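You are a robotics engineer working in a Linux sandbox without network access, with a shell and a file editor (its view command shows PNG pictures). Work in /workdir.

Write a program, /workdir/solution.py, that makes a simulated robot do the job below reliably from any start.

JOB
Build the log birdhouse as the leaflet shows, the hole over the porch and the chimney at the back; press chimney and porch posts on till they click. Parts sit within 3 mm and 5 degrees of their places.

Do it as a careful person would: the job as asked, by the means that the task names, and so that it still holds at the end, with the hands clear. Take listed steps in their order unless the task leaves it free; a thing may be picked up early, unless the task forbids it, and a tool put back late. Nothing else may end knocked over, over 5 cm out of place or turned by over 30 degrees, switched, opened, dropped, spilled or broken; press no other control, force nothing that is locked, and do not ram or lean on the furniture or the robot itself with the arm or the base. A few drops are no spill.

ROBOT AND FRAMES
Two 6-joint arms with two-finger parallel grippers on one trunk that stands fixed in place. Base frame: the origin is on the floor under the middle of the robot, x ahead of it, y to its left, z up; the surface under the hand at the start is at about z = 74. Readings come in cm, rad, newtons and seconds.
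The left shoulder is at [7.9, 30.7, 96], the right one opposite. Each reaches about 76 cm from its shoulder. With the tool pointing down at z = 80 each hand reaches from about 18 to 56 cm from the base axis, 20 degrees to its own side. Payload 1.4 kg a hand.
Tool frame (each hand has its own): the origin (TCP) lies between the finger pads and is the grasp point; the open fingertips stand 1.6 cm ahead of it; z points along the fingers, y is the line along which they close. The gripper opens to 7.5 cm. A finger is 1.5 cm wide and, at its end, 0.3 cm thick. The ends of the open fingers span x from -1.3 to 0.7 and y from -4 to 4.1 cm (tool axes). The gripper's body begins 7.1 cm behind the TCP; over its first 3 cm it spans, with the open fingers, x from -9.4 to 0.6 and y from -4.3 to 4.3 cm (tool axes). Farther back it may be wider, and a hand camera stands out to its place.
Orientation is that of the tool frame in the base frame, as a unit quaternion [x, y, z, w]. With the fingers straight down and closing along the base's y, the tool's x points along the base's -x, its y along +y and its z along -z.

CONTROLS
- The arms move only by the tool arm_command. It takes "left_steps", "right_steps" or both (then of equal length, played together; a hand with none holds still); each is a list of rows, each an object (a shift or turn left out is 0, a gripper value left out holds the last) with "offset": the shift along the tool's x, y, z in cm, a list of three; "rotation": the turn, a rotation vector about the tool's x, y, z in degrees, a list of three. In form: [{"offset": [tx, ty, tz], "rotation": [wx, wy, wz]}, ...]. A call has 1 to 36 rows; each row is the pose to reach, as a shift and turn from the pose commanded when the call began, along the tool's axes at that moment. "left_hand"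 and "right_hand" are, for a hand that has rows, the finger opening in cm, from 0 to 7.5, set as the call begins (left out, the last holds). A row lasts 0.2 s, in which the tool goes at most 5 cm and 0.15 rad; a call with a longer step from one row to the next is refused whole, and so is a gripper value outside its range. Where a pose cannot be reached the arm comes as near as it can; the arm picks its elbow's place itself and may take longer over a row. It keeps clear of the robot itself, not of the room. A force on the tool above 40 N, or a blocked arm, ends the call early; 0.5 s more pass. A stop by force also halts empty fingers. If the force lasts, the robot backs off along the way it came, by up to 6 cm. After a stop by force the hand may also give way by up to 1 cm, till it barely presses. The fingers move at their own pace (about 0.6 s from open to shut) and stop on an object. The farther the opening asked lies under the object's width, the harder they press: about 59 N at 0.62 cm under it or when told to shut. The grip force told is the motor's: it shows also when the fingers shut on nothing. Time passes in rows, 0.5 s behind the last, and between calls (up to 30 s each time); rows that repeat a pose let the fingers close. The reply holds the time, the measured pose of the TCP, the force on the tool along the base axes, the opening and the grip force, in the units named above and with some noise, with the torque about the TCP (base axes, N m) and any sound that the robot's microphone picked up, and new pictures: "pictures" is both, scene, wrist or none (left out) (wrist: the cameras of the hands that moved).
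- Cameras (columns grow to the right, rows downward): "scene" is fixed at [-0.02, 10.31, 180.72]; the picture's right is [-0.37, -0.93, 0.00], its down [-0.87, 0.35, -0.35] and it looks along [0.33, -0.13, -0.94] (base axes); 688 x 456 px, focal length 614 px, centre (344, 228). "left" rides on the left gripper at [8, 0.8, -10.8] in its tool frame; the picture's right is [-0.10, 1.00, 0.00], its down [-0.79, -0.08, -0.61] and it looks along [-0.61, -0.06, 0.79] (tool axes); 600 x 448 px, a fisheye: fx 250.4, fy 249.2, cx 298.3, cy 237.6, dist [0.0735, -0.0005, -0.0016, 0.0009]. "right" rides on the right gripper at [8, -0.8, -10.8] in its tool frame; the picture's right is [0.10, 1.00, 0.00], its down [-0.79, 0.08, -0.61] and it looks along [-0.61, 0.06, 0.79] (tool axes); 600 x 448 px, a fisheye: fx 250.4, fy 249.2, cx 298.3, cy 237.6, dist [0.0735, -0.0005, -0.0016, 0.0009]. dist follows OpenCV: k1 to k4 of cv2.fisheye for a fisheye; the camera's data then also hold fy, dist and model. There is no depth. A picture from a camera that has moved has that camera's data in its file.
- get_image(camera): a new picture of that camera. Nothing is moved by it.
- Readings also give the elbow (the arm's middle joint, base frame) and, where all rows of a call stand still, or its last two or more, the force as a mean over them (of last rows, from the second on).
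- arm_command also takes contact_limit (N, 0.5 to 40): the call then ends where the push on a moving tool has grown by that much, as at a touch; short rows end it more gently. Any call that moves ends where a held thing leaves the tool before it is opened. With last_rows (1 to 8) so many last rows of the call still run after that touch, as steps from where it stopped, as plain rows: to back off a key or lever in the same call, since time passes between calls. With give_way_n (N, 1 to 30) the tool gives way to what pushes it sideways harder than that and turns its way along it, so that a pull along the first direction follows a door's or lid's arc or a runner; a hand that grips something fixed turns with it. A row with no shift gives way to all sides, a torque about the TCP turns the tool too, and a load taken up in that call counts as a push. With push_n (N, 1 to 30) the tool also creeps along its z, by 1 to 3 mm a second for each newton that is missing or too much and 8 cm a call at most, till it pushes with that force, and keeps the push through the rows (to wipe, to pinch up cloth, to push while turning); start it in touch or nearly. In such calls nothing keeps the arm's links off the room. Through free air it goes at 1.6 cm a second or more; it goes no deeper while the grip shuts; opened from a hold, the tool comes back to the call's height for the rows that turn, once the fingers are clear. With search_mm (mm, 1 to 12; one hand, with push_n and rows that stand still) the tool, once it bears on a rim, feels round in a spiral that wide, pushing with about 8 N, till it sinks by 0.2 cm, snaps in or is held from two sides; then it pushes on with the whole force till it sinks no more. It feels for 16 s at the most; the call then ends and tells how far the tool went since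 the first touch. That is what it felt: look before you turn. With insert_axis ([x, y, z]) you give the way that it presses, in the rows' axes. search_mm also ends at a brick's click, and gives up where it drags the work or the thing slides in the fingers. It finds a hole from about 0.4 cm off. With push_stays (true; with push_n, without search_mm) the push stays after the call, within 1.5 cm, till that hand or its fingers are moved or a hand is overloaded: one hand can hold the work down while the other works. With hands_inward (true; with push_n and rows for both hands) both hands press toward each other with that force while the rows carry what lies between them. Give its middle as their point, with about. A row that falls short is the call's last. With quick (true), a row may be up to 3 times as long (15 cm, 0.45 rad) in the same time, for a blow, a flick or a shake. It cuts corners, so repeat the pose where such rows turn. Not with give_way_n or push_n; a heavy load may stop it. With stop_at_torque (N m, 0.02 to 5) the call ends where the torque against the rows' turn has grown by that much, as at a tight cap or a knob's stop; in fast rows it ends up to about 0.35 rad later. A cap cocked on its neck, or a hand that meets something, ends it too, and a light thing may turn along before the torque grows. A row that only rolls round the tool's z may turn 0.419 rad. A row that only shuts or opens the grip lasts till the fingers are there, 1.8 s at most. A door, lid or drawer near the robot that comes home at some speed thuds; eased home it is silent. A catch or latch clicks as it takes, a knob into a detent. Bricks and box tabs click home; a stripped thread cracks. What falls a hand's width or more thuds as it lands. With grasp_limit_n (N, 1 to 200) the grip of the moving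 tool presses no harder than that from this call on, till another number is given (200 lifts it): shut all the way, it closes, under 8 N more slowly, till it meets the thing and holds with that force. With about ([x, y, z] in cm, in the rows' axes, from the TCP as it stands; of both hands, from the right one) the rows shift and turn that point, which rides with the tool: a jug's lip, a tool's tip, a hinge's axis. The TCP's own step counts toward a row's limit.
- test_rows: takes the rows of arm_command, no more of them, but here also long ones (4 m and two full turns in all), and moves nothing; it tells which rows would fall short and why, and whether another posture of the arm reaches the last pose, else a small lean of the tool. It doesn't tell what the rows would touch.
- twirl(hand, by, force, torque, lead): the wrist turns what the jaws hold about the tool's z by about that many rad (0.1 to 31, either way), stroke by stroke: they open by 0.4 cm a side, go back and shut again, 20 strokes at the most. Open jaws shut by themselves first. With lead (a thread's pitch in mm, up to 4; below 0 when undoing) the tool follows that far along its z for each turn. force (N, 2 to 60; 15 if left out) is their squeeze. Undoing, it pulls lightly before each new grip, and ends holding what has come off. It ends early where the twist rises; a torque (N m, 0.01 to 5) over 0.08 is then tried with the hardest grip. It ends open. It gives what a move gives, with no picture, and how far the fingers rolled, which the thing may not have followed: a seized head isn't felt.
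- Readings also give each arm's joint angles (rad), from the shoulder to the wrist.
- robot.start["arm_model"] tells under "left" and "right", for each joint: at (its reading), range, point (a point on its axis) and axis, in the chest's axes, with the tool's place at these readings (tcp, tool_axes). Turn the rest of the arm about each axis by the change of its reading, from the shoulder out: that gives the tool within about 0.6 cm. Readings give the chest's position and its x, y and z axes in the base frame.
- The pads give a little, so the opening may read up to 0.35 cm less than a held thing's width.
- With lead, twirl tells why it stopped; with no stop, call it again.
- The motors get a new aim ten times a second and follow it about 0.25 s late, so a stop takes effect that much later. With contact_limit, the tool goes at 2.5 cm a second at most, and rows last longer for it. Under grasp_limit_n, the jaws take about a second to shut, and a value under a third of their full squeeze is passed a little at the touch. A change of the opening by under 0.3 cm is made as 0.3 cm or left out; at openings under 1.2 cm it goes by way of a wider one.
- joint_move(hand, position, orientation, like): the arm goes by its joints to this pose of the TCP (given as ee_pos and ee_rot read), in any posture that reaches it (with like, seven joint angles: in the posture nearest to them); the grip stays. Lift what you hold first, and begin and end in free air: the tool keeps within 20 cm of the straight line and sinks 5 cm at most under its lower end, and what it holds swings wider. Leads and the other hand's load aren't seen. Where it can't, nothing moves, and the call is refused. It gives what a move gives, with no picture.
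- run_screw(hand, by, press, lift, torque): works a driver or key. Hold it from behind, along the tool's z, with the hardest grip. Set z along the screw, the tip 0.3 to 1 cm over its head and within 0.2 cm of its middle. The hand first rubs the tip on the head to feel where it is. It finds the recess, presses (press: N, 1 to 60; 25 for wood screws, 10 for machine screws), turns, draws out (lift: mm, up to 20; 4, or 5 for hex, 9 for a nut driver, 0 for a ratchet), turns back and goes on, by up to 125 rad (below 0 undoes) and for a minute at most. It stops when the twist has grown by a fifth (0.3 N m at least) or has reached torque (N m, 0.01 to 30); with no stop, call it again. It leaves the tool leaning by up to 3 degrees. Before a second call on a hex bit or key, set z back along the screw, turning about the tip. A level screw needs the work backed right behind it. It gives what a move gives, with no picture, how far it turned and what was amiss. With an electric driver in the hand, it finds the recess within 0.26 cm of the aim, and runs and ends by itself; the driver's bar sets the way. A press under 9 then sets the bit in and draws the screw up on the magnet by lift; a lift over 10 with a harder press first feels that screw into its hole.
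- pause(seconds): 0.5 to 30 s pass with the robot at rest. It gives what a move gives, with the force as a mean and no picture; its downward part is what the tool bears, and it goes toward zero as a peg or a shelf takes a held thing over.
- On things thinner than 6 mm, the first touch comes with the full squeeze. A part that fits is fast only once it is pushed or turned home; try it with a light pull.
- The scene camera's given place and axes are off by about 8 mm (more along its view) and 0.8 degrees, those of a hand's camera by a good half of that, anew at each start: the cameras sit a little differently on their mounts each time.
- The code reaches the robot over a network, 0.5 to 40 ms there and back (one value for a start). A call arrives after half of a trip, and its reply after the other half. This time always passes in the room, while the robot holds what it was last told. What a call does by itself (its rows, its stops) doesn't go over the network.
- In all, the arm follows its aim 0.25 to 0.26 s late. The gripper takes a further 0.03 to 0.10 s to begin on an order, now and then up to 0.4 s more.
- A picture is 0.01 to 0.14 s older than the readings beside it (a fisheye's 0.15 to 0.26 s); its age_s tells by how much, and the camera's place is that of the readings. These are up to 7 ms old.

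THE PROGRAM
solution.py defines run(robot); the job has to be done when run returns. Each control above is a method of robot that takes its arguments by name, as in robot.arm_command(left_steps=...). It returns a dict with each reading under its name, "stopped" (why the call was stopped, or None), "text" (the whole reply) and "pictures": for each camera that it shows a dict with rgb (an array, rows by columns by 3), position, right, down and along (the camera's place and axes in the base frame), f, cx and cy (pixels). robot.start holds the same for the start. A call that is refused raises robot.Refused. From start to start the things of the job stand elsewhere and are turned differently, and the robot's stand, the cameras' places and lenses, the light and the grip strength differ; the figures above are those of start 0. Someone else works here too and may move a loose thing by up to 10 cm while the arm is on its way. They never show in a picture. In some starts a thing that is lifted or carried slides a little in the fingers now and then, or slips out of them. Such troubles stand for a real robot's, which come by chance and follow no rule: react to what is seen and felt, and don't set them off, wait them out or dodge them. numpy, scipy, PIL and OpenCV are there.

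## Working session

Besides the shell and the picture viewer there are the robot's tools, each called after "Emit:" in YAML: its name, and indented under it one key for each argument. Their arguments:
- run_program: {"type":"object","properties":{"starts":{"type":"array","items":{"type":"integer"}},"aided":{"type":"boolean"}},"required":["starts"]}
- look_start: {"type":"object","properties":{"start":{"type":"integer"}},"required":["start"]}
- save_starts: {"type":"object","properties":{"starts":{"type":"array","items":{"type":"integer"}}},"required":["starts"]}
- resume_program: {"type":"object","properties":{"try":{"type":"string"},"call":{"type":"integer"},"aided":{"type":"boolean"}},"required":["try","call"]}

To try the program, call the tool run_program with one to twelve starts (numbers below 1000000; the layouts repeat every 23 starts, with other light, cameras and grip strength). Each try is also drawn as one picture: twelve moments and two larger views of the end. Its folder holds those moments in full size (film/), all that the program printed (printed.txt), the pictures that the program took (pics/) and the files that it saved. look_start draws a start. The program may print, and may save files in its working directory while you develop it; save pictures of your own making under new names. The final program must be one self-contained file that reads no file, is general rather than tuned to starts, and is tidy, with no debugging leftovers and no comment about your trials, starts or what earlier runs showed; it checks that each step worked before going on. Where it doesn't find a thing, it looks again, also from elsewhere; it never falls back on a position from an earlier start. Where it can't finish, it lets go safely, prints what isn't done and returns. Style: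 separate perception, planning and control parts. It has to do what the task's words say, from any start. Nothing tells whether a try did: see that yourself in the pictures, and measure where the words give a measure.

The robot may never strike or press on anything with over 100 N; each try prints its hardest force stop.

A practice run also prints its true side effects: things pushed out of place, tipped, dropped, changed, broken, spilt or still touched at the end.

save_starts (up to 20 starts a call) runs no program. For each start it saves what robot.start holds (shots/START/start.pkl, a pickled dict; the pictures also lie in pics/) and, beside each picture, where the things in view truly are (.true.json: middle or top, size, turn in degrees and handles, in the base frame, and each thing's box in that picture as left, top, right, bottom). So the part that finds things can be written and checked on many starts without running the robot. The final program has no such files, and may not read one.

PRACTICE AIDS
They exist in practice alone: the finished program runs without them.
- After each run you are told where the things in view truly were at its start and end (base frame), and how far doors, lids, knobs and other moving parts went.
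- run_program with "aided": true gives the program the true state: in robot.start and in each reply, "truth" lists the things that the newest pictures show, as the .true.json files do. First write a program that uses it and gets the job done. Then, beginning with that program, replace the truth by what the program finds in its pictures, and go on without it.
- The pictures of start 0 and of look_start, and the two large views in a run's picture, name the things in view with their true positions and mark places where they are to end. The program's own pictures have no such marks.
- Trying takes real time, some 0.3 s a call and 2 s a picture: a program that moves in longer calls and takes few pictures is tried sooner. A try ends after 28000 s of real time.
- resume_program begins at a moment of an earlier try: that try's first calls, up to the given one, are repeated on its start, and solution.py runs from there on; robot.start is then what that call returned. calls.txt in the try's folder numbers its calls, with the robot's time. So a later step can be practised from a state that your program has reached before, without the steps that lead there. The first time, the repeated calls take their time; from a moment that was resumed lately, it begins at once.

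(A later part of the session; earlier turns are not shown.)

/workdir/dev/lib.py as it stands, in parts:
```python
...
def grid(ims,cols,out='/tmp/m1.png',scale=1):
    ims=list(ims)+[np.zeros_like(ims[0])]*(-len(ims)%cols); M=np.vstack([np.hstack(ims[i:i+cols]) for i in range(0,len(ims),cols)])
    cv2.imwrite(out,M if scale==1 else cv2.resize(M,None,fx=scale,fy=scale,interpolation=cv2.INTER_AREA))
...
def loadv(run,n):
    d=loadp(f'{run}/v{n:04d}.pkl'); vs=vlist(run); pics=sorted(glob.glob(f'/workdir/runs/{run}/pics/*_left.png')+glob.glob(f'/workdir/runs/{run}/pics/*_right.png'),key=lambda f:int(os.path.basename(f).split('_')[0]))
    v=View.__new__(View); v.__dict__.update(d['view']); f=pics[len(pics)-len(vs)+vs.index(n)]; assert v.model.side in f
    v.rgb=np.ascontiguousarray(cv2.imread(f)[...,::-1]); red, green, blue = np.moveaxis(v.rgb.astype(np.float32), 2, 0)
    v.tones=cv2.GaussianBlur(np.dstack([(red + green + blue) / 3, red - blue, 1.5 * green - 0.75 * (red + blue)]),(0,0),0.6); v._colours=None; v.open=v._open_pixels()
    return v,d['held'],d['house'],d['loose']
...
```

```bash
cd /workdir; cat src/60_control.py; cat src/20_kit.py; cat dev/hooks.py; cat show build
```

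```text
# =============================================================================
# Control: moving one arm
# =============================================================================

def eased(count):
    """Shares of a way that starts and ends softly."""
    shares = np.arange(1, count + 1) / count
    return shares * shares * (3 - 2 * shares)


class Arm:
    """Turns true tool poses into rows for one arm, and reports what it feels and sees."""

    def __init__(self, robot, side):
        self.robot, self.side, self.reply = robot, side, robot.start
        self.model = ArmModel(robot.start, side)
        self.commanded, self.trim = self.read, np.eye(4)
        self.held, self.grip_width, self.parked, self.clicked = None, 0.0, False, False

    @property
    def read(self):
        return read_pose(self.reply, self.side)

    @property
    def tool(self):
        return self.model.true_pose(self.read)

    @property
    def opening(self):
        return self.reply[self.side + "_width"]

    @property
    def grips_something(self):
        return self.opening > 0.5 * self.grip_width

    @property
    def squeezes(self):
        return self.reply[self.side + "_grasp_force"] > 5

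    def _rows(self, commands):
        twists, last = to_twist(inverse(self.commanded) @ np.array(commands)), np.zeros(3)
        for rotation in twists[:, 3:]:
            other_way = rotation - 2 * np.pi * unit(rotation)
            last = rotation[:] = min(rotation.copy(), other_way, key=lambda option: norm(option - last))
        return {self.side + "_steps": [{"offset": t[:3].tolist(), "rotation": (t[3:] / DEG).tolist()} for t in twists]}

    def play(self, commands, opening=None):
        """Sends poses as the arm reads them; raises Trouble if the arm is stopped on the way."""
        hand = {} if opening is None else {self.side + "_hand": float(min(opening, WIDEST))}
        while commands:
            count = max(np.cumprod(gap(self.commanded, np.array(commands[:36]))[1] < 3.0).sum(), 1)
            part, commands = commands[:count], commands[count:]
            self.reply = self.robot.arm_command(**self._rows(part), **hand)
            self.commanded, text = part[-1], self.reply["text"]
            self.clicked |= any(sound in text.partition("heard:")[2] for sound in ("snap", "click"))
            reason = self.reply["stopped"] or "out of reach" in text and "out of reach"
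            if reason:
                self.relax()
                raise Trouble(f"the {self.side} arm stopped: {reason}")

    def relax(self):
        """Makes the present pose the command, so that the arm presses on nothing."""
        self.commanded, self.trim = self.read, np.eye(4)
        with contextlib.suppress(self.robot.Refused):
            self.reply = self.robot.joint_move(
                hand=self.side, position=self.reply[self.side + "_ee_pos"],
                orientation=self.reply[self.side + "_ee_rot"], like=self.reply[self.side + "_joint angles"])

    def can_reach(self, postures):
        """Asks the robot whether it can take these postures, one after the other."""
        tools = self.model.chain(postures[::-(len(postures) // 37 + 1)][::-1])[0]
        try:
            return "fall short" not in self.robot.test_rows(**self._rows(tools))["text"]
        except self.robot.Refused:
            return True

    def can_follow(self, corners):
        return self.can_reach(np.vstack([joint_line(self.model, a, b, 12)[1:] for a, b in zip(corners, corners[1:])]))

    def follow(self, corners, opening=None):
        """Travels through postures, easing into and out of each, and comes to rest."""
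        commands, last = [], self.model.solve(self.commanded)[0]
        for corner in corners[1:]:
            for count in itertools.count(3):
                way = self.model.chain(last + np.outer(np.r_[0, eased(count)], corner - last))[0]
                distance, angle = gap(way[:-1], way[1:])
                if distance.max() < 4.0 and angle.max() < 0.135:
                    break
            commands, last = commands + list(way[1:]), corner
        self.trim = np.eye(4)
        self.play(commands + commands[-1:] * 2, opening)

    def _command_for(self, tools):
        return self.model.chain(self.model.angles_for(tools)[0])[0] @ self.trim

    def glide(self, tool, step=0.35, rest=1):
        """Goes straight to a true tool pose, step cm in each row."""
        goal = self._command_for(tool)
        distance, angle = gap(self.commanded, goal)
        count = int(max(distance, 10 * angle) / step) + 1
        self.play(list(between(self.commanded, goal, np.arange(1, count + 1) / count)) + [goal] * rest)

    def sway_down(self, tool, height, width):
        """Sinks the last bit to a pose in small circles, so that edges slip past each other."""
        self.glide(raised(tool, height), step=0.5, rest=0)
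        shares = np.arange(1, 22) / 21
        across, size = unit(tool[:3, Y] * (1, 1, 0)), width * np.minimum(1, 7 * (1 - shares))
        offsets = (np.outer(size * np.sin(7 * np.pi * shares), across)
                   + np.outer(0.6 * size * np.cos(7 * np.pi * shares), np.cross(across, (0, 0, 1))))
        self.play(list(self._command_for(raised(pose(p=offsets) @ tool, height * (1 - shares)))))

    def learn_lag(self):
        """From now on, glides make up for how far the arm rests off its command."""
        self.trim = inverse(self.read) @ self.commanded

    def settle(self, tool, tolerance=0.05):
        """Glides to a pose and nudges the soft joints till they are there."""
        self.glide(tool)
        for _ in range(5):
            miss = to_twist(inverse(self.tool) @ tool)
            if norm((tool[:3, 3] - self.tool[:3, 3]) * (1, 1, 0.5)) < tolerance and norm(miss[3:]) < 0.4 * DEG:
                break
            self.trim = self.trim @ from_twist(miss)
            self.glide(tool, rest=0)

    def slide(self, tools):
        """Moves through true tool poses, easing in and out, about 3 cm a second."""
        way = self._command_for(tools)
        distance, angle = gap(way[:-1], way[1:])
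        places = eased(int((distance.sum() + 15 * angle.sum()) / 0.6) + 3) * (len(way) - 1.001)
        self.play([between(way[int(p)], way[int(p) + 1], [p % 1])[0] for p in places])

    def press_down(self, point, force):
        """Presses down on a point of the held part and eases off again.

        Where the command for that would run into the robot's body, the push slants toward the fingers' way.
        """
        forces, ahead = force * np.r_[eased(9), 1, 1, 1, 1 - eased(7), 0], unit(self.read[:3, Z] * (1, 1, 0))
        for slant in (0.0, 0.2, 0.4):
            postures = self.model.pressing(self.model.solve(self.commanded)[0], point, slant * ahead - (0, 0, 1), forces)
            if self.can_reach(postures[[4, 8]]):
                break
        with contextlib.suppress(Trouble):
            self.play(list(self.model.chain(postures)[0]))

    def stand_still(self):
        """Lets the arm come to rest and gets fresh readings."""
        self.trim = np.eye(4)
        self.play([self.commanded] * 3)

    def set_opening(self, opening):
        self.play([self.commanded] * 2, opening)

    def look(self):
        return View(self.model, self.reply, self.robot.get_image(camera=self.side)["pictures"][self.side])
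# =============================================================================
# The kit: the parts' shapes, and their places as the leaflet shows them
# =============================================================================

TABLE = 74.0
PLATE = 1.6                     # thickness of the floor
HOUSE_Y = 2.4                   # middle of the walls on the floor; the porch is toward -y
DOWEL_X, DOWEL_Y, DOWEL_TOP = 5.5, 4.2, 10.8
NOTCH, LOG_END = 1.1, 1.2       # half the length of a log's notch, and the length of the end beyond it
RIDGE, CHIMNEY_Y = 9.74, 3.88    # on the roof: top of the ridge beam, and the place of its peg
PORCH_PEGS = [(side * 5.04, -7.78) for side in (1, -1)]
WARM, GREEN, BRIGHT, RED, SOLID = range(5)
HALF_TURN = spin(Z, np.pi)


def log_pieces(axis, half_length, hole, lowest=-1.0):
    """A notched log along an axis; a sill is one cut off at its middle."""
    def cut(profile):
        return [(u, max(v, lowest)) for u, v in profile]
    body = cut([(s * u, t * v) for s in (1, -1) for t in (1, -1) for u, v in ((1, 0.65), (0.57, 1))])
    waist = cut([(s, t * 0.5) for s in (1, -1) for t in (1, -1)])
    pieces = [prism(body, axis, NOTCH - hole, hole - NOTCH)]
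    for end in (1, -1):
        pieces += [prism(waist, axis, end * (hole - NOTCH), end * (hole + NOTCH)),
                   prism(body, axis, end * (hole + NOTCH), end * half_length)]
    return pieces


def log_shape(half_length, hole):
    notches = list(itertools.product((hole, -hole), (1, -1)))
    rims = [((x, 0, up * 0.5), (0, 0, up), 0.38) for x, up in notches]
    creases = [((x + side * NOTCH, -1, up * 0.5), (x + side * NOTCH, 1, up * 0.5), (0, 0, up), (-side, 0, 0))
               for x, up in notches for side in (1, -1)]
    return Shape(log_pieces(X, half_length, hole), rims, creases)


def floor_shape():
    pieces = [block(-8.47, 8.47, -9.57, 9.57, 0.04, PLATE - 0.09)]
    for x in (DOWEL_X, -DOWEL_X):
        pieces += [p + (x, HOUSE_Y, PLATE) for p in log_pieces(Y, 6.5, DOWEL_Y, lowest=-0.14)]
        pieces += [turned([(0.3, PLATE + 0.4), (0.3, 10.48), (0.18, DOWEL_TOP - 0.08)], (x, HOUSE_Y + y))
                   for y in (DOWEL_Y, -DOWEL_Y)]
    pieces += [turned([(0.32, PLATE - 0.2), (0.32, PLATE + 0.72), (0.24, PLATE + 0.88)], peg) for peg in PORCH_PEGS]
    return Shape(pieces)


def gable_shape(entrance):
    rims = [((0, side * 0.8, 2.8), (0, side, 0), 1.39) for side in (1, -1) if entrance]
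    return Shape([prism([(-7.8, 0), (7.8, 0), (7.8, 0.8), (0, 7.33), (-7.8, 0.8)], Y, -0.8, 0.8)], rims)


def roof_shape():
    """Two shingled slabs, the ridge beam with the chimney's peg, and the keel below it."""
    sine, cosine, pieces = np.sin(40 * DEG), np.cos(40 * DEG), []
    for side in (1, -1):
        eave, up, out = np.array([(side * 9.234, 0), (-side * cosine, sine), (side * sine, cosine)])
        profiles = [[eave, eave + 0.55 * out, (0, 7.75), (0, 7.75 + 0.55 / cosine)]]
        for foot in (eave + 0.55 * out + (0.1 + 2.806 * row) * up for row in range(4)):
            head = foot + 2.806 * up
            profiles.append([foot - 0.05 * out, foot + 0.24 * out, head + 0.01 * out, head - 0.05 * out])
        pieces += [prism(profile, Y, -7.61, 7.61) for profile in profiles]
    keel = [(side * y, z) for side in (1, -1) for y, z in ((3.27, 7.75), (3.27, 6.3), (2.78, 5.4))]
    pieces += [block(-0.885, 0.885, -7.68, 7.68, 7.8, RIDGE), prism(keel, X, -0.4, 0.4),
               turned([(0.32, RIDGE - 0.1), (0.32, 10.85), (0.22, 11.0)], (0, CHIMNEY_Y))]

    def clarity(point, along):
        if abs(along[Y]) < 0.9 or point[Z] < 1.2:
            return 1.0
        return 0.3 if point[Z] > 7.5 else 0.0

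    return Shape(pieces, clarity=clarity)


def chimney_shape():
    pieces = [block(-1.105, 1.105, -1.105, 1.105, 0, 3.28), block(-1.24, 1.24, -1.24, 1.24, 3.28, 3.69)]
    return Shape(pieces, [((0, 0, 0), (0, 0, -1), 0.41)], step=0.15)


def post_shape():
    knob = [(0.75 * np.sin(angle), 4.23 - 0.62 * np.cos(angle)) for angle in np.array([35, 70, 110, 145, 168]) * DEG]
    pieces = [turned([(0.8, 0), (0.8, 3.35), (0.37, 3.68)], sides=16), turned(knob, sides=16)]
    return Shape(pieces, [((0, 0, 0), (0, 0, -1), 0.4)], step=0.15)


class Kind:
    """One sort of part.

    Rests are groups of poses on the table that look alike from afar; the kit is laid out in the first.
    """

    def __init__(self, name, count, shape, colour, rests, symmetries=(np.eye(4),), outline=None):
        self.name, self.count, self.shape, self.colour, self.rests = name, count, shape, colour, rests
        self.symmetries = np.array(symmetries)
        self.hull = Shape([shape.corners if outline is None else outline], step=0.6)


def quarter_turns(rest, count=4):
    return [spin(Z, k * 2 * np.pi / count) @ rest for k in range(count)]


def lying(shape, height, tilt=0.0):
    """A small upright part laid on its side, its z along the table's x."""
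    return shift(z=height) @ spin(Y, np.pi / 2 - tilt) @ pose(p=-shape.middle)


LONG_SHAPE, SHORT_SHAPE, FLOOR_SHAPE = log_shape(7.8, DOWEL_X), log_shape(6.5, DOWEL_Y), floor_shape()
CHIMNEY_SHAPE, POST_SHAPE = chimney_shape(), post_shape()
LOG_RESTS = [[shift(z=1), shift(z=1) @ spin(X, np.pi / 2)]]
LOG_FLIPS = [np.eye(4)] + [spin(axis, np.pi) for axis in (X, Y, Z)]
FLOOR = Kind("floor", 1, FLOOR_SHAPE, WARM, [quarter_turns(pose())], outline=FLOOR_SHAPE.pieces[0])
LONG_PLAIN = Kind("long plain log", 6, LONG_SHAPE, WARM, LOG_RESTS, LOG_FLIPS)
LONG_GREEN = Kind("long green log", 2, LONG_SHAPE, GREEN, LOG_RESTS, LOG_FLIPS)
SHORT_PLAIN = Kind("short plain log", 4, SHORT_SHAPE, WARM, LOG_RESTS, LOG_FLIPS)
SHORT_GREEN = Kind("short green log", 2, SHORT_SHAPE, GREEN, LOG_RESTS, LOG_FLIPS)
FRONT_GABLE = Kind("gable with a hole", 1, gable_shape(True), WARM, [[pose()]], quarter_turns(pose(), 2))
BACK_GABLE = Kind("plain gable", 1, gable_shape(False), WARM, [[pose()]], quarter_turns(pose(), 2))
ROOF = Kind("roof", 1, roof_shape(), WARM, [[pose(), spin(Z, np.pi / 2)]])
CHIMNEY = Kind("chimney", 1, CHIMNEY_SHAPE, RED, [[lying(CHIMNEY_SHAPE, 1.18, 2.4 * DEG)], [pose()]],
               quarter_turns(pose()))
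POST = Kind("porch post", 2, POST_SHAPE, BRIGHT, [quarter_turns(lying(POST_SHAPE, 0.8), 2), [pose()]],
            quarter_turns(pose(), 12))
LOGS, GABLES, STUBS = [LONG_PLAIN, LONG_GREEN, SHORT_PLAIN, SHORT_GREEN], [FRONT_GABLE, BACK_GABLE], [CHIMNEY, POST]
PARTS = LOGS + GABLES + [ROOF] + STUBS


class Seat:
    """A part's place in the floor's frame, and how far above it the part first meets the house.

    The bearer is the seat of the part whose peg it goes on, if that is not the floor.
    """

    def __init__(self, kind, where, entry, clicks=False, bearer=None):
        self.kind, self.pose, self.entry, self.clicks, self.bearer = kind, where, entry, clicks, bearer

    def on(self, floor_pose):
        return Thing(self.kind, floor_pose @ self.pose)


def course(kind, height):
    """The seats of two logs that lie opposite each other."""
    if kind.shape is LONG_SHAPE:
        places = [shift(0, HOUSE_Y + side * DOWEL_Y, height) for side in (1, -1)]
    else:
        places = [shift(side * DOWEL_X, HOUSE_Y, height) @ spin(Z, np.pi / 2) for side in (1, -1)]
    return [Seat(kind, place, DOWEL_TOP + 0.5 - height) for place in places]


WALL_TOP = PLATE + 8
ROOF_SEAT = Seat(ROOF, shift(0, HOUSE_Y, WALL_TOP - 0.42), 2.35)
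LEAFLET = [course(kind, PLATE + 1 + layer) for layer, kind in enumerate(
    (LONG_PLAIN, SHORT_PLAIN, LONG_PLAIN, SHORT_GREEN, LONG_GREEN, SHORT_PLAIN, LONG_PLAIN))]
LEAFLET += [[Seat(kind, shift(0, HOUSE_Y + y, WALL_TOP), DOWEL_TOP - WALL_TOP)
             for kind, y in ((BACK_GABLE, DOWEL_Y), (FRONT_GABLE, -DOWEL_Y))],
            [ROOF_SEAT],
            [Seat(CHIMNEY, ROOF_SEAT.pose @ shift(0, CHIMNEY_Y, RIDGE), 1.26, clicks=True, bearer=ROOF_SEAT)],
            [Seat(POST, shift(x, y, PLATE), 0.9, clicks=True) for x, y in PORCH_PEGS]]
SEATS = list(itertools.chain(*LEAFLET))


class Thing:
    """A part and where it is."""

    def __init__(self, kind, where):
        self.kind, self.shape, self.pose = kind, kind.shape, where

    @property
    def middle(self):
        return apply(self.pose, self.shape.middle)

    def at(self, where):
        return Thing(self.kind, where)




# ---------------- development hooks (not part of the final program) ----------------
import pickle, time, traceback, os, sys
np.set_printoptions(precision=2, suppress=True, linewidth=200)
_LOG = open('log.txt', 'w'); _S = dict(calls=0, t=0.0, views=0, truth={})
def _log(*a): print(f"[{_S['calls']} {_S['t']:.0f}s]", *a, file=_LOG, flush=True)
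_SHARED = {k.name: k for k in PARTS + [FLOOR]}; _SHARED.update({k.name + '.shape': k.shape for k in PARTS + [FLOOR]}); _SHARED.update({f'seat{i}': s for i, s in enumerate(SEATS)})
class _P(pickle.Pickler):
    def persistent_id(self, o):
        if isinstance(o, _Robot): return 'robot'
        if isinstance(o, (Kind, Shape, Seat)): return next((n for n, v in _SHARED.items() if v is o), None)
class _U(pickle.Unpickler):
    def find_class(self, m, n): return globals()[n] if n in globals() and not m.startswith('numpy') else super().find_class(m, n)
    def persistent_load(self, n): return _S.get('robot') if n == 'robot' else _SHARED[n]
def _dump(o, name):
    import types; m = sys.modules.setdefault(__name__, types.ModuleType(__name__)); m.__dict__.update({k: v for k, v in globals().items() if isinstance(v, type)})
    with open(name, 'wb') as f: _P(f).dump(o)
class _Robot:
    def __init__(self, r): self.r, self.start, self.Refused = r, r.start, r.Refused
    def __getattr__(self, name):
        def call(**k):
            _S['calls'] += 1
            out = getattr(self.r, name)(**k); _S['t'] = out.get('t', _S['t'])
            if name == 'get_image' and out.get('truth'): _S['truth'] = out['truth']; pickle.dump(out['truth'], open(f"t{_S['calls']:04d}.pkl", 'wb'))
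            if name == 'arm_command':
                side = 'left' if 'left_steps' in k else 'right'
                extra = [l for l in out['text'].split('\n') if not l.startswith(('left_', 'right_', 'left joints', 'right joints', 't:', 'chest', 'time'))]
                if _S.get('pressing'): _log('     F', out[side + '_ft_force'], read_pose(out, side)[:3, 3])
                opts = {a: b for a, b in k.items() if not a.endswith('_steps')}
                if out['stopped'] or opts or extra: _log('   cmd', side, len(k[side + '_steps']), opts, 'w', out[side + '_width'], 'F', out[side + '_ft_force'], out['stopped'] or '', ' | '.join(extra)[:400])
            if name == 'test_rows' and 'fall short' in out['text']: _log('   TEST', out['text'][:500].replace('\n', ' '), len(list(k.values())[0]))
            return out
        return call
def _wrap(cls, name, before=None, after=None):
    f = getattr(cls, name)
    def g(self, *a, **k):
        if before: before(self, *a, **k)
        r = f(self, *a, **k)
        if after: after(self, r, *a, **k)
        return r
    setattr(cls, name, g)
def _wrapf(name, after):
    f = globals()[name]
    def g(*a, **k):
        t = time.process_time(); r = f(*a, **k); after(r, time.process_time() - t, *a, **k); return r
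    globals()[name] = g
def _tw(A, B): return np.r_[B[:3, 3] - A[:3, 3], Rotation.from_matrix(B[:3, :3] @ A[:3, :3].T).as_rotvec() / DEG]
def _look(arm, v):
    _S['views'] += 1; b = _S.get('b'); s = {k: x for k, x in v.__dict__.items() if k not in ('tones', '_colours', 'rgb', 'open')}
    _dump(dict(view=s, held=arm.held, house=b.house, loose=b.loose), f"v{_S['calls']:04d}.pkl"); _log('   look', arm.side, v.tool[:3, 3])
_wrap(Arm, 'look', after=_look)
def _moved(arm, r, tool, *a, **k):
    if not _S.get('in'): _log('     glide miss', _tw(tool, arm.tool), 'F', arm.reply[arm.side + '_ft_force'])
_wrap(Arm, 'glide', after=_moved)
def _s0(arm, *a): _S['in'] = _S['calls']
def _s1(arm, r, tool, *a): n = _S['calls'] - _S.pop('in'); _log('     settle', n, _tw(tool, arm.tool))
_wrap(Arm, 'settle', _s0, _s1)
_wrapf('sight_part', lambda f, t, v, th, o: _log(f'   part {th.kind.name} sup {f.support:.2f}/{f.count}', _tw(th.pose, f.pose), f'{t:.1f}s'))
_wrapf('sight_held', lambda f, t, v, h: _log(f'   held sup {f.support:.2f}/{f.count}', to_twist(inverse(v.tool) @ f.pose @ inverse(h.pose)) * np.r_[1, 1, 1, [1 / DEG] * 3], f'{t:.1f}s'))
_wrapf('sight_house', lambda f, t, v, h, *a: _log(f'   house sup {f.support:.2f}/{f.count}', _tw(h[0].pose, f.pose), f'{t:.1f}s')) if 'sight_house' in globals() else 0
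_wrapf('find_parts', lambda r, t, v, w, k: _log('  find', len(v), 'views', {k.name: n for k, n in w.items()} if len(w) < 4 else len(w), 'found', len(r[0]), 'doubt', [(x.kind.name, x.middle[:2].round().tolist(), round(float(x.support), 2)) for x in r[1][:3]], f'{t:.1f}s'))
_wrapf('choose_site', lambda r, t, m, room, h, s, *a: _log('  site', h[0].pose[:2, 3], round(heading(h[0].pose) / DEG), '->', r and (r[0][:2, 3], round(heading(r[0]) / DEG), [x.kind.name for x in r[1]]), f'{t:.1f}s'))
def _hold(h): return f"{h.model.side} {h.thing.middle[:2].round(1)} up {h.thing.pose[2, 2]:.1f} pitch {np.degrees(np.arcsin(-h.tool[2, 0])):.0f} w{h.width:.1f}/{h.opening:.1f} c{h.cost:.1f}"
_wrap(Builder, 'pick', lambda b, t, h: _log(' pick', t.kind.name, _hold(h)))
_wrap(Builder, 'set_down', lambda b, a, h: _log(' set_down', _hold(h)))
_wrap(Builder, 'insert', lambda b, a, s, h: _log(' insert', SEATS.index(s), _hold(h)))
_wrap(Builder, 'look_at', lambda b, p, *a, **k: _log(' look_at', p, a))
_wrap(Builder, 'slide_floor', lambda b, s: _log(' slide'))
_wrap(Builder, 'note', lambda b, s, f, *a: _log(f'   SEAT {SEATS.index(s)} sup {f.support:.2f}/{f.count}', np.array(a), _tw(s.on(b.floor.pose).pose, f.pose)))
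_wrapf('misfit', lambda r, t, *a: _log('   misfit', np.array(r)))
_wrap(Arm, 'press_down', lambda a, p, f: _log('   press', f, a.tool[:3, 3]), lambda a, r, p, f: _log('   pressed', a.clicked, a.tool[:3, 3]))
_wrap(Arm, 'sway_down', after=lambda a, r, t, *x: _log('     sway', x, _tw(t, a.tool), 'F', a.reply[a.side + '_ft_force']))
_wrap(Builder, 'line_up', lambda b, a, s, p, t, n: n and _log('   probe', n))
def _ckpt(b):
    _log('STEP', 20 - len(b.todo)); _dump((b, _S['calls']), f"ck{_S['calls']:04d}.pkl")
_wrap(Builder, 'step', _ckpt)
_init = Trouble.__init__
def _trouble(self, *a): Exception.__init__(self, *a); _log('TROUBLE', type(self).__name__, *a)
Trouble.__init__ = _trouble
_binit = Builder.__init__
def _builder(self, robot):
    if RESUME:
        b, _S['calls'] = _U(open(RESUME, 'rb')).load(); self.__dict__.update(b.__dict__); _fresh(self)
    else: _binit(self, robot)
    _S['b'] = self
Builder.__init__ = _builder
def _fresh(b):
    for a in b.arms.values(): a.__dict__.setdefault('clicked', False)
    for k, v in dict(surveys=0, faults={}, house_seen=False, stuck=[], postponed=False).items(): b.__dict__.setdefault(k, v)
DROP, DROP_KINDS = 0.0, PARTS
_wrap(Builder, 'pick', after=lambda b, r, t, h: _S.update(fresh=True))
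_play = Arm.play
def _dropping(arm, commands, opening=None):
    rng = _S.setdefault('rng', np.random.default_rng(int(abs(arm.robot.start['left_ee_pos'][0] * 100)) + _S['calls']))
    if arm.held and len(commands) > 10 and _S.pop('fresh', False) and arm.held.kind in DROP_KINDS and rng.random() < DROP:
        k = int(rng.integers(4, 8)); _play(arm, commands[:k - 1]); _play(arm, commands[k - 1:k + 1], arm.opening + 1.0); _play(arm, commands[k:k + 1] * 2, 0)
        arm.relax(); raise Trouble(f'PRACTICE DROP of {arm.held.kind.name} at {arm.tool[:3, 3]}')
    return _play(arm, commands, opening)
Arm.play = _dropping
_bear = Builder.get_bearings
Builder.get_bearings = lambda self: None if RESUME else _bear(self)
_run = run
def run(robot):
    _S['robot'] = _Robot(robot)
    try: _run(_S['robot'])
    except Exception:
        _log(traceback.format_exc()); print(traceback.format_exc()[-300:])
    b = _S['b']; _log('END todo', len(b.todo)); print('todo', len(b.todo), 'calls', _S['calls'], 'cpu', round(time.process_time()))
#!/bin/bash
# show RUN FROM TO [extra-exclude]
awk -F'[][ ]' -v a=$2 -v b=$3 '$2>=a && $2<=b' /workdir/runs/$1/log.txt | grep -vE "glide miss|settle|STEP|look (left|right)|cmd .*\]  (stops so.*)?$|${4:-XXXX}" | sed -E 's/ +/ /g; s/ [0-9]+s\]/]/; s/ [0-9.]+s$//' | cut -c1-${W:-140}
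#!/bin/bash
cd /workdir
cat src/[0-9]*.py > solution.py
if [ "$1" = dev ]; then
  if [ -n "$2" ] && [ "$2" != - ]; then echo "RESUME='/workdir/runs/$2'" >> solution.py; else echo "RESUME=None" >> solution.py; fi
  cat dev/hooks.py >> solution.py
  [ -n "$3" ] && cat dev/$3.py >> solution.py
fi
./py -c "import ast;ast.parse(open('/workdir/solution.py').read())" && wc -l solution.py
```

```bash
cd /workdir; ls runs/025_start7/pics | head -40; cat dev/lib.py | head -60; cat runs/025_start7/calls.txt | tail -20 | cut -c1-200
```

```text
470_right.json
470_right.png
475_left.json
475_left.png
478_left.json
478_left.png
486_left.json
486_left.png
491_left.json
491_left.png
494_left.json
494_left.png
503_left.json
503_left.png
509_left.json
509_left.png
514_left.json
514_left.png
import glob,os,pickle,sys,time
for _f in sorted(glob.glob('/workdir/src/[0-9]*.py')): exec(compile(open(_f).read(),_f,'exec'),globals())
np.set_printoptions(precision=2,suppress=True,linewidth=170)
def draw(view,things,sc=2,col=(255,0,255),crop=None):
    im=cv2.resize(view.rgb[...,::-1],None,fx=sc,fy=sc,interpolation=cv2.INTER_CUBIC)
    for t in things:
        e=Edges.of(view,[t],[o for o in things if o is not t])
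        for u in view.project(apply(t.pose,e.points)): cv2.circle(im,tuple(int(round(x*16)) for x in (u+.5)*sc-.5),10,col,-1,cv2.LINE_AA,4)
    return im
def zoom(view,P,half,things=(),n=380,gamma=1):
    z=unit(P-view.eye); x=unit(np.cross(z,[0,0,1])); y=np.cross(z,x); d=norm(P-view.eye)
    g=(np.arange(n)+.5)/n*2*half-half; W=P+g[None,:,None]*x+g[:,None,None]*y; im=sample(np.ascontiguousarray(view.rgb[...,::-1]),view.project(W),cv2.INTER_CUBIC)
    if gamma!=1: im=((im/255.)**gamma*255).astype(np.uint8)
    for t in things:
        e=Edges.of(view,[t],[o for o in things if o is not t]); Q=apply(t.pose,e.points)-view.eye; Q=Q*(d/(Q@z))[:,None]
        for u in (np.c_[Q@x,Q@y]+half)/(2*half)*n-.5: cv2.circle(im,tuple(int(round(a*16)) for a in u),11,(255,0,255),-1,cv2.LINE_AA,4)
    return im
def grid(ims,cols,out='/tmp/m1.png',scale=1):
    ims=list(ims)+[np.zeros_like(ims[0])]*(-len(ims)%cols); M=np.vstack([np.hstack(ims[i:i+cols]) for i in range(0,len(ims),cols)])
    cv2.imwrite(out,M if scale==1 else cv2.resize(M,None,fx=scale,fy=scale,interpolation=cv2.INTER_AREA))
def yaw_of(M): return np.degrees(np.arctan2(M[1,0],M[0,0]))
def topview(things,bg=None,sc=4,extra=(),text=''):
    lo=np.array([12,-64]); im=np.full((68*sc,124*sc,3),60,np.uint8) if bg is None else cv2.resize(bg,(124*sc,68*sc))[::-1,::-1].copy()
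    def px(P): return np.c_[(60-P[:,1])*sc,(80-P[:,0])*sc].round().astype(np.int32)
    for t,f in [(t,1) for t in things]+[(t,0) for t in extra]:
        c={GREEN:(80,200,80),BRIGHT:(255,255,255)}.get(t.kind.colour,(80,80,220) if t.kind is CHIMNEY else (120,180,230))
        h=cv2.convexHull(px(apply(t.pose,t.shape.corners)))
        cv2.fillConvexPoly(im,h,c) if f else cv2.polylines(im,[h],True,(255,0,255),1)
        if t.kind is FLOOR:
            for u in px(apply(t.pose,np.array([(*p,0) for p in PORCH_PEGS]))): cv2.circle(im,tuple(int(x) for x in u),3,(0,0,0) if f else (255,0,255),-1)
    cv2.putText(im,text,(3,68*sc-5),0,.5,(0,255,255),1)
    return im
RUNS={int(r.split('start')[1]):r for r in ['010_start%d'%k for k in(0,1,2,3,5,10,13,20)]+['011_start%d'%k for k in(4,6,7,8,9,11,12,14)]}
_SHARED = {k.name: k for k in PARTS + [FLOOR]}; _SHARED.update({k.name + '.shape': k.shape for k in PARTS + [FLOOR]}); _SHARED.update({f'seat{i}': s for i, s in enumerate(SEATS)})
class _U(pickle.Unpickler):
    def find_class(self, m, n): return globals()[n] if n in globals() and not m.startswith('numpy') else super().find_class(m, n)
    def persistent_load(self, n): return None if n == 'robot' else _SHARED[n]
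def loadp(p): return _U(open('/workdir/runs/'+p,'rb')).load()
def vlist(run): return sorted(int(os.path.basename(f)[1:5]) for f in glob.glob(f'/workdir/runs/{run}/v[0-9]*.pkl'))
def loadv(run,n):
    d=loadp(f'{run}/v{n:04d}.pkl'); vs=vlist(run); pics=sorted(glob.glob(f'/workdir/runs/{run}/pics/*_left.png')+glob.glob(f'/workdir/runs/{run}/pics/*_right.png'),key=lambda f:int(os.path.basename(f).split('_')[0]))
    v=View.__new__(View); v.__dict__.update(d['view']); f=pics[len(pics)-len(vs)+vs.index(n)]; assert v.model.side in f
    v.rgb=np.ascontiguousarray(cv2.imread(f)[...,::-1]); red, green, blue = np.moveaxis(v.rgb.astype(np.float32), 2, 0)
    v.tones=cv2.GaussianBlur(np.dstack([(red + green + blue) / 3, red - blue, 1.5 * green - 0.75 * (red + blue)]),(0,0),0.6); v._colours=None; v.open=v._open_pixels()
    return v,d['held'],d['house'],d['loose']
def drawfit(fit,sc=2,extra=()):
    e=fit.edges[0]; view=e.view
    im=cv2.resize(view.rgb[...,::-1],None,fx=sc,fy=sc,interpolation=cv2.INTER_CUBIC)
    for f in (fit,*extra):
        e=f.edges[0]; e.search(f.relative(e),2); a=e.agreement(f.relative(e))
        for u,g in zip(view.project(apply(f.pose,e.points)),a): cv2.circle(im,tuple(int(round(x*16)) for x in (u+.5)*sc-.5),16,(255,255,0) if g>.5 else (255,0,255),-1,cv2.LINE_AA,4)
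    return im
def renew(house):
    f=house[0].at(level(house[0])); return [f]+[s.on(f.pose) for s in SEATS[:len(house)-1]]
453 753.3 s arm_command
454 754.6 s arm_command
455 755.7 s arm_command
456 757.5 s arm_command
457 757.6 s test_rows
458 764.0 s arm_command
459 764.0 s get_image
460 765.8 s arm_command
461 767.4 s arm_command
462 768.1 s joint_move
463 768.4 s test_rows
464 769.9 s arm_command
465 769.9 s get_image
466 771.7 s arm_command
467 773.2 s arm_command
468 774.4 s arm_command
469 776.1 s arm_command
470 776.1 s get_image
471 776.3 s test_rows
472 780.6 s arm_command
```

```bash
cd /workdir; cat > /tmp/t.py <<'E'
from lib import *
ims=[]
for n in (451,459,465,470):
    v,held,house,loose=loadv('025_start7',n)
    ims.append(v.rgb[...,::-1])
grid(ims,2)
E
./py /tmp/t.py
```

```text
(no output)
```

View /tmp/m1.png

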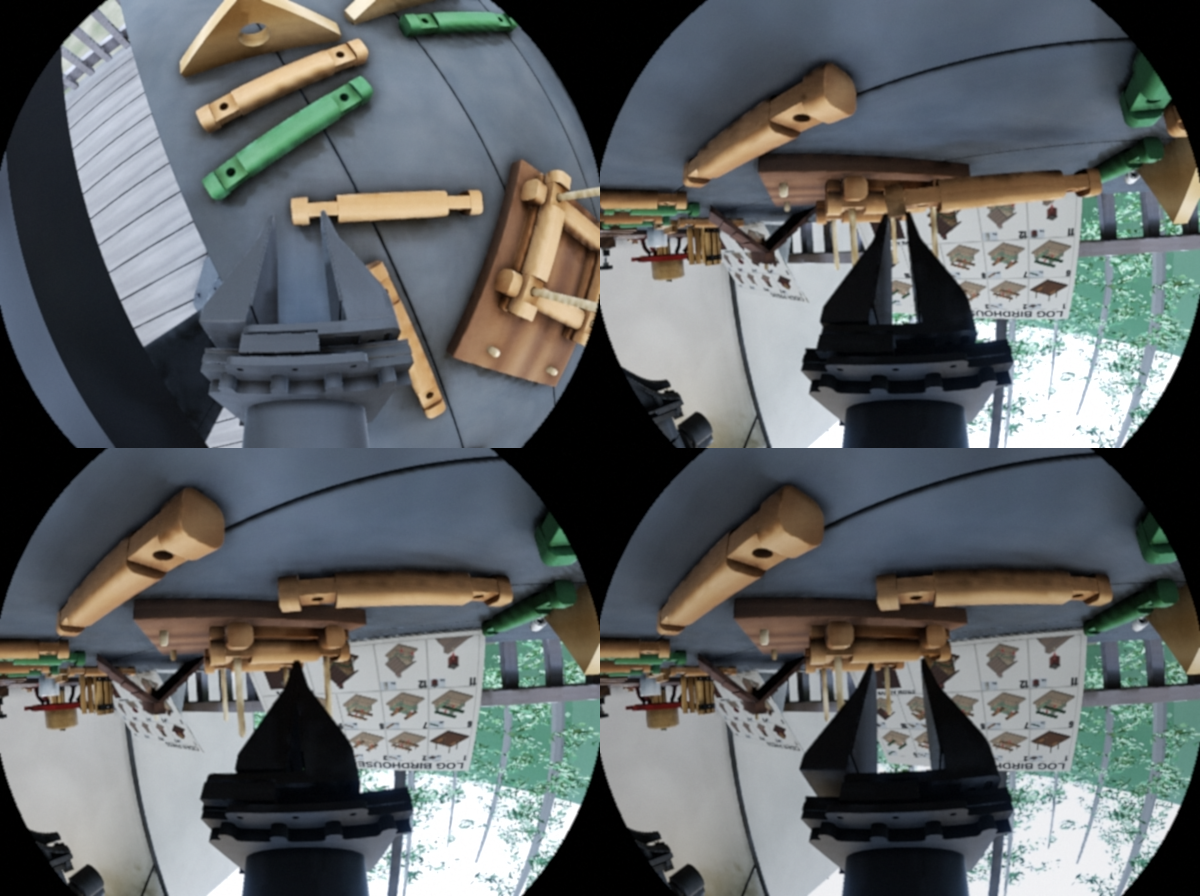

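```bash
cd /workdir; ./build dev
```

```text
2856 solution.py
```

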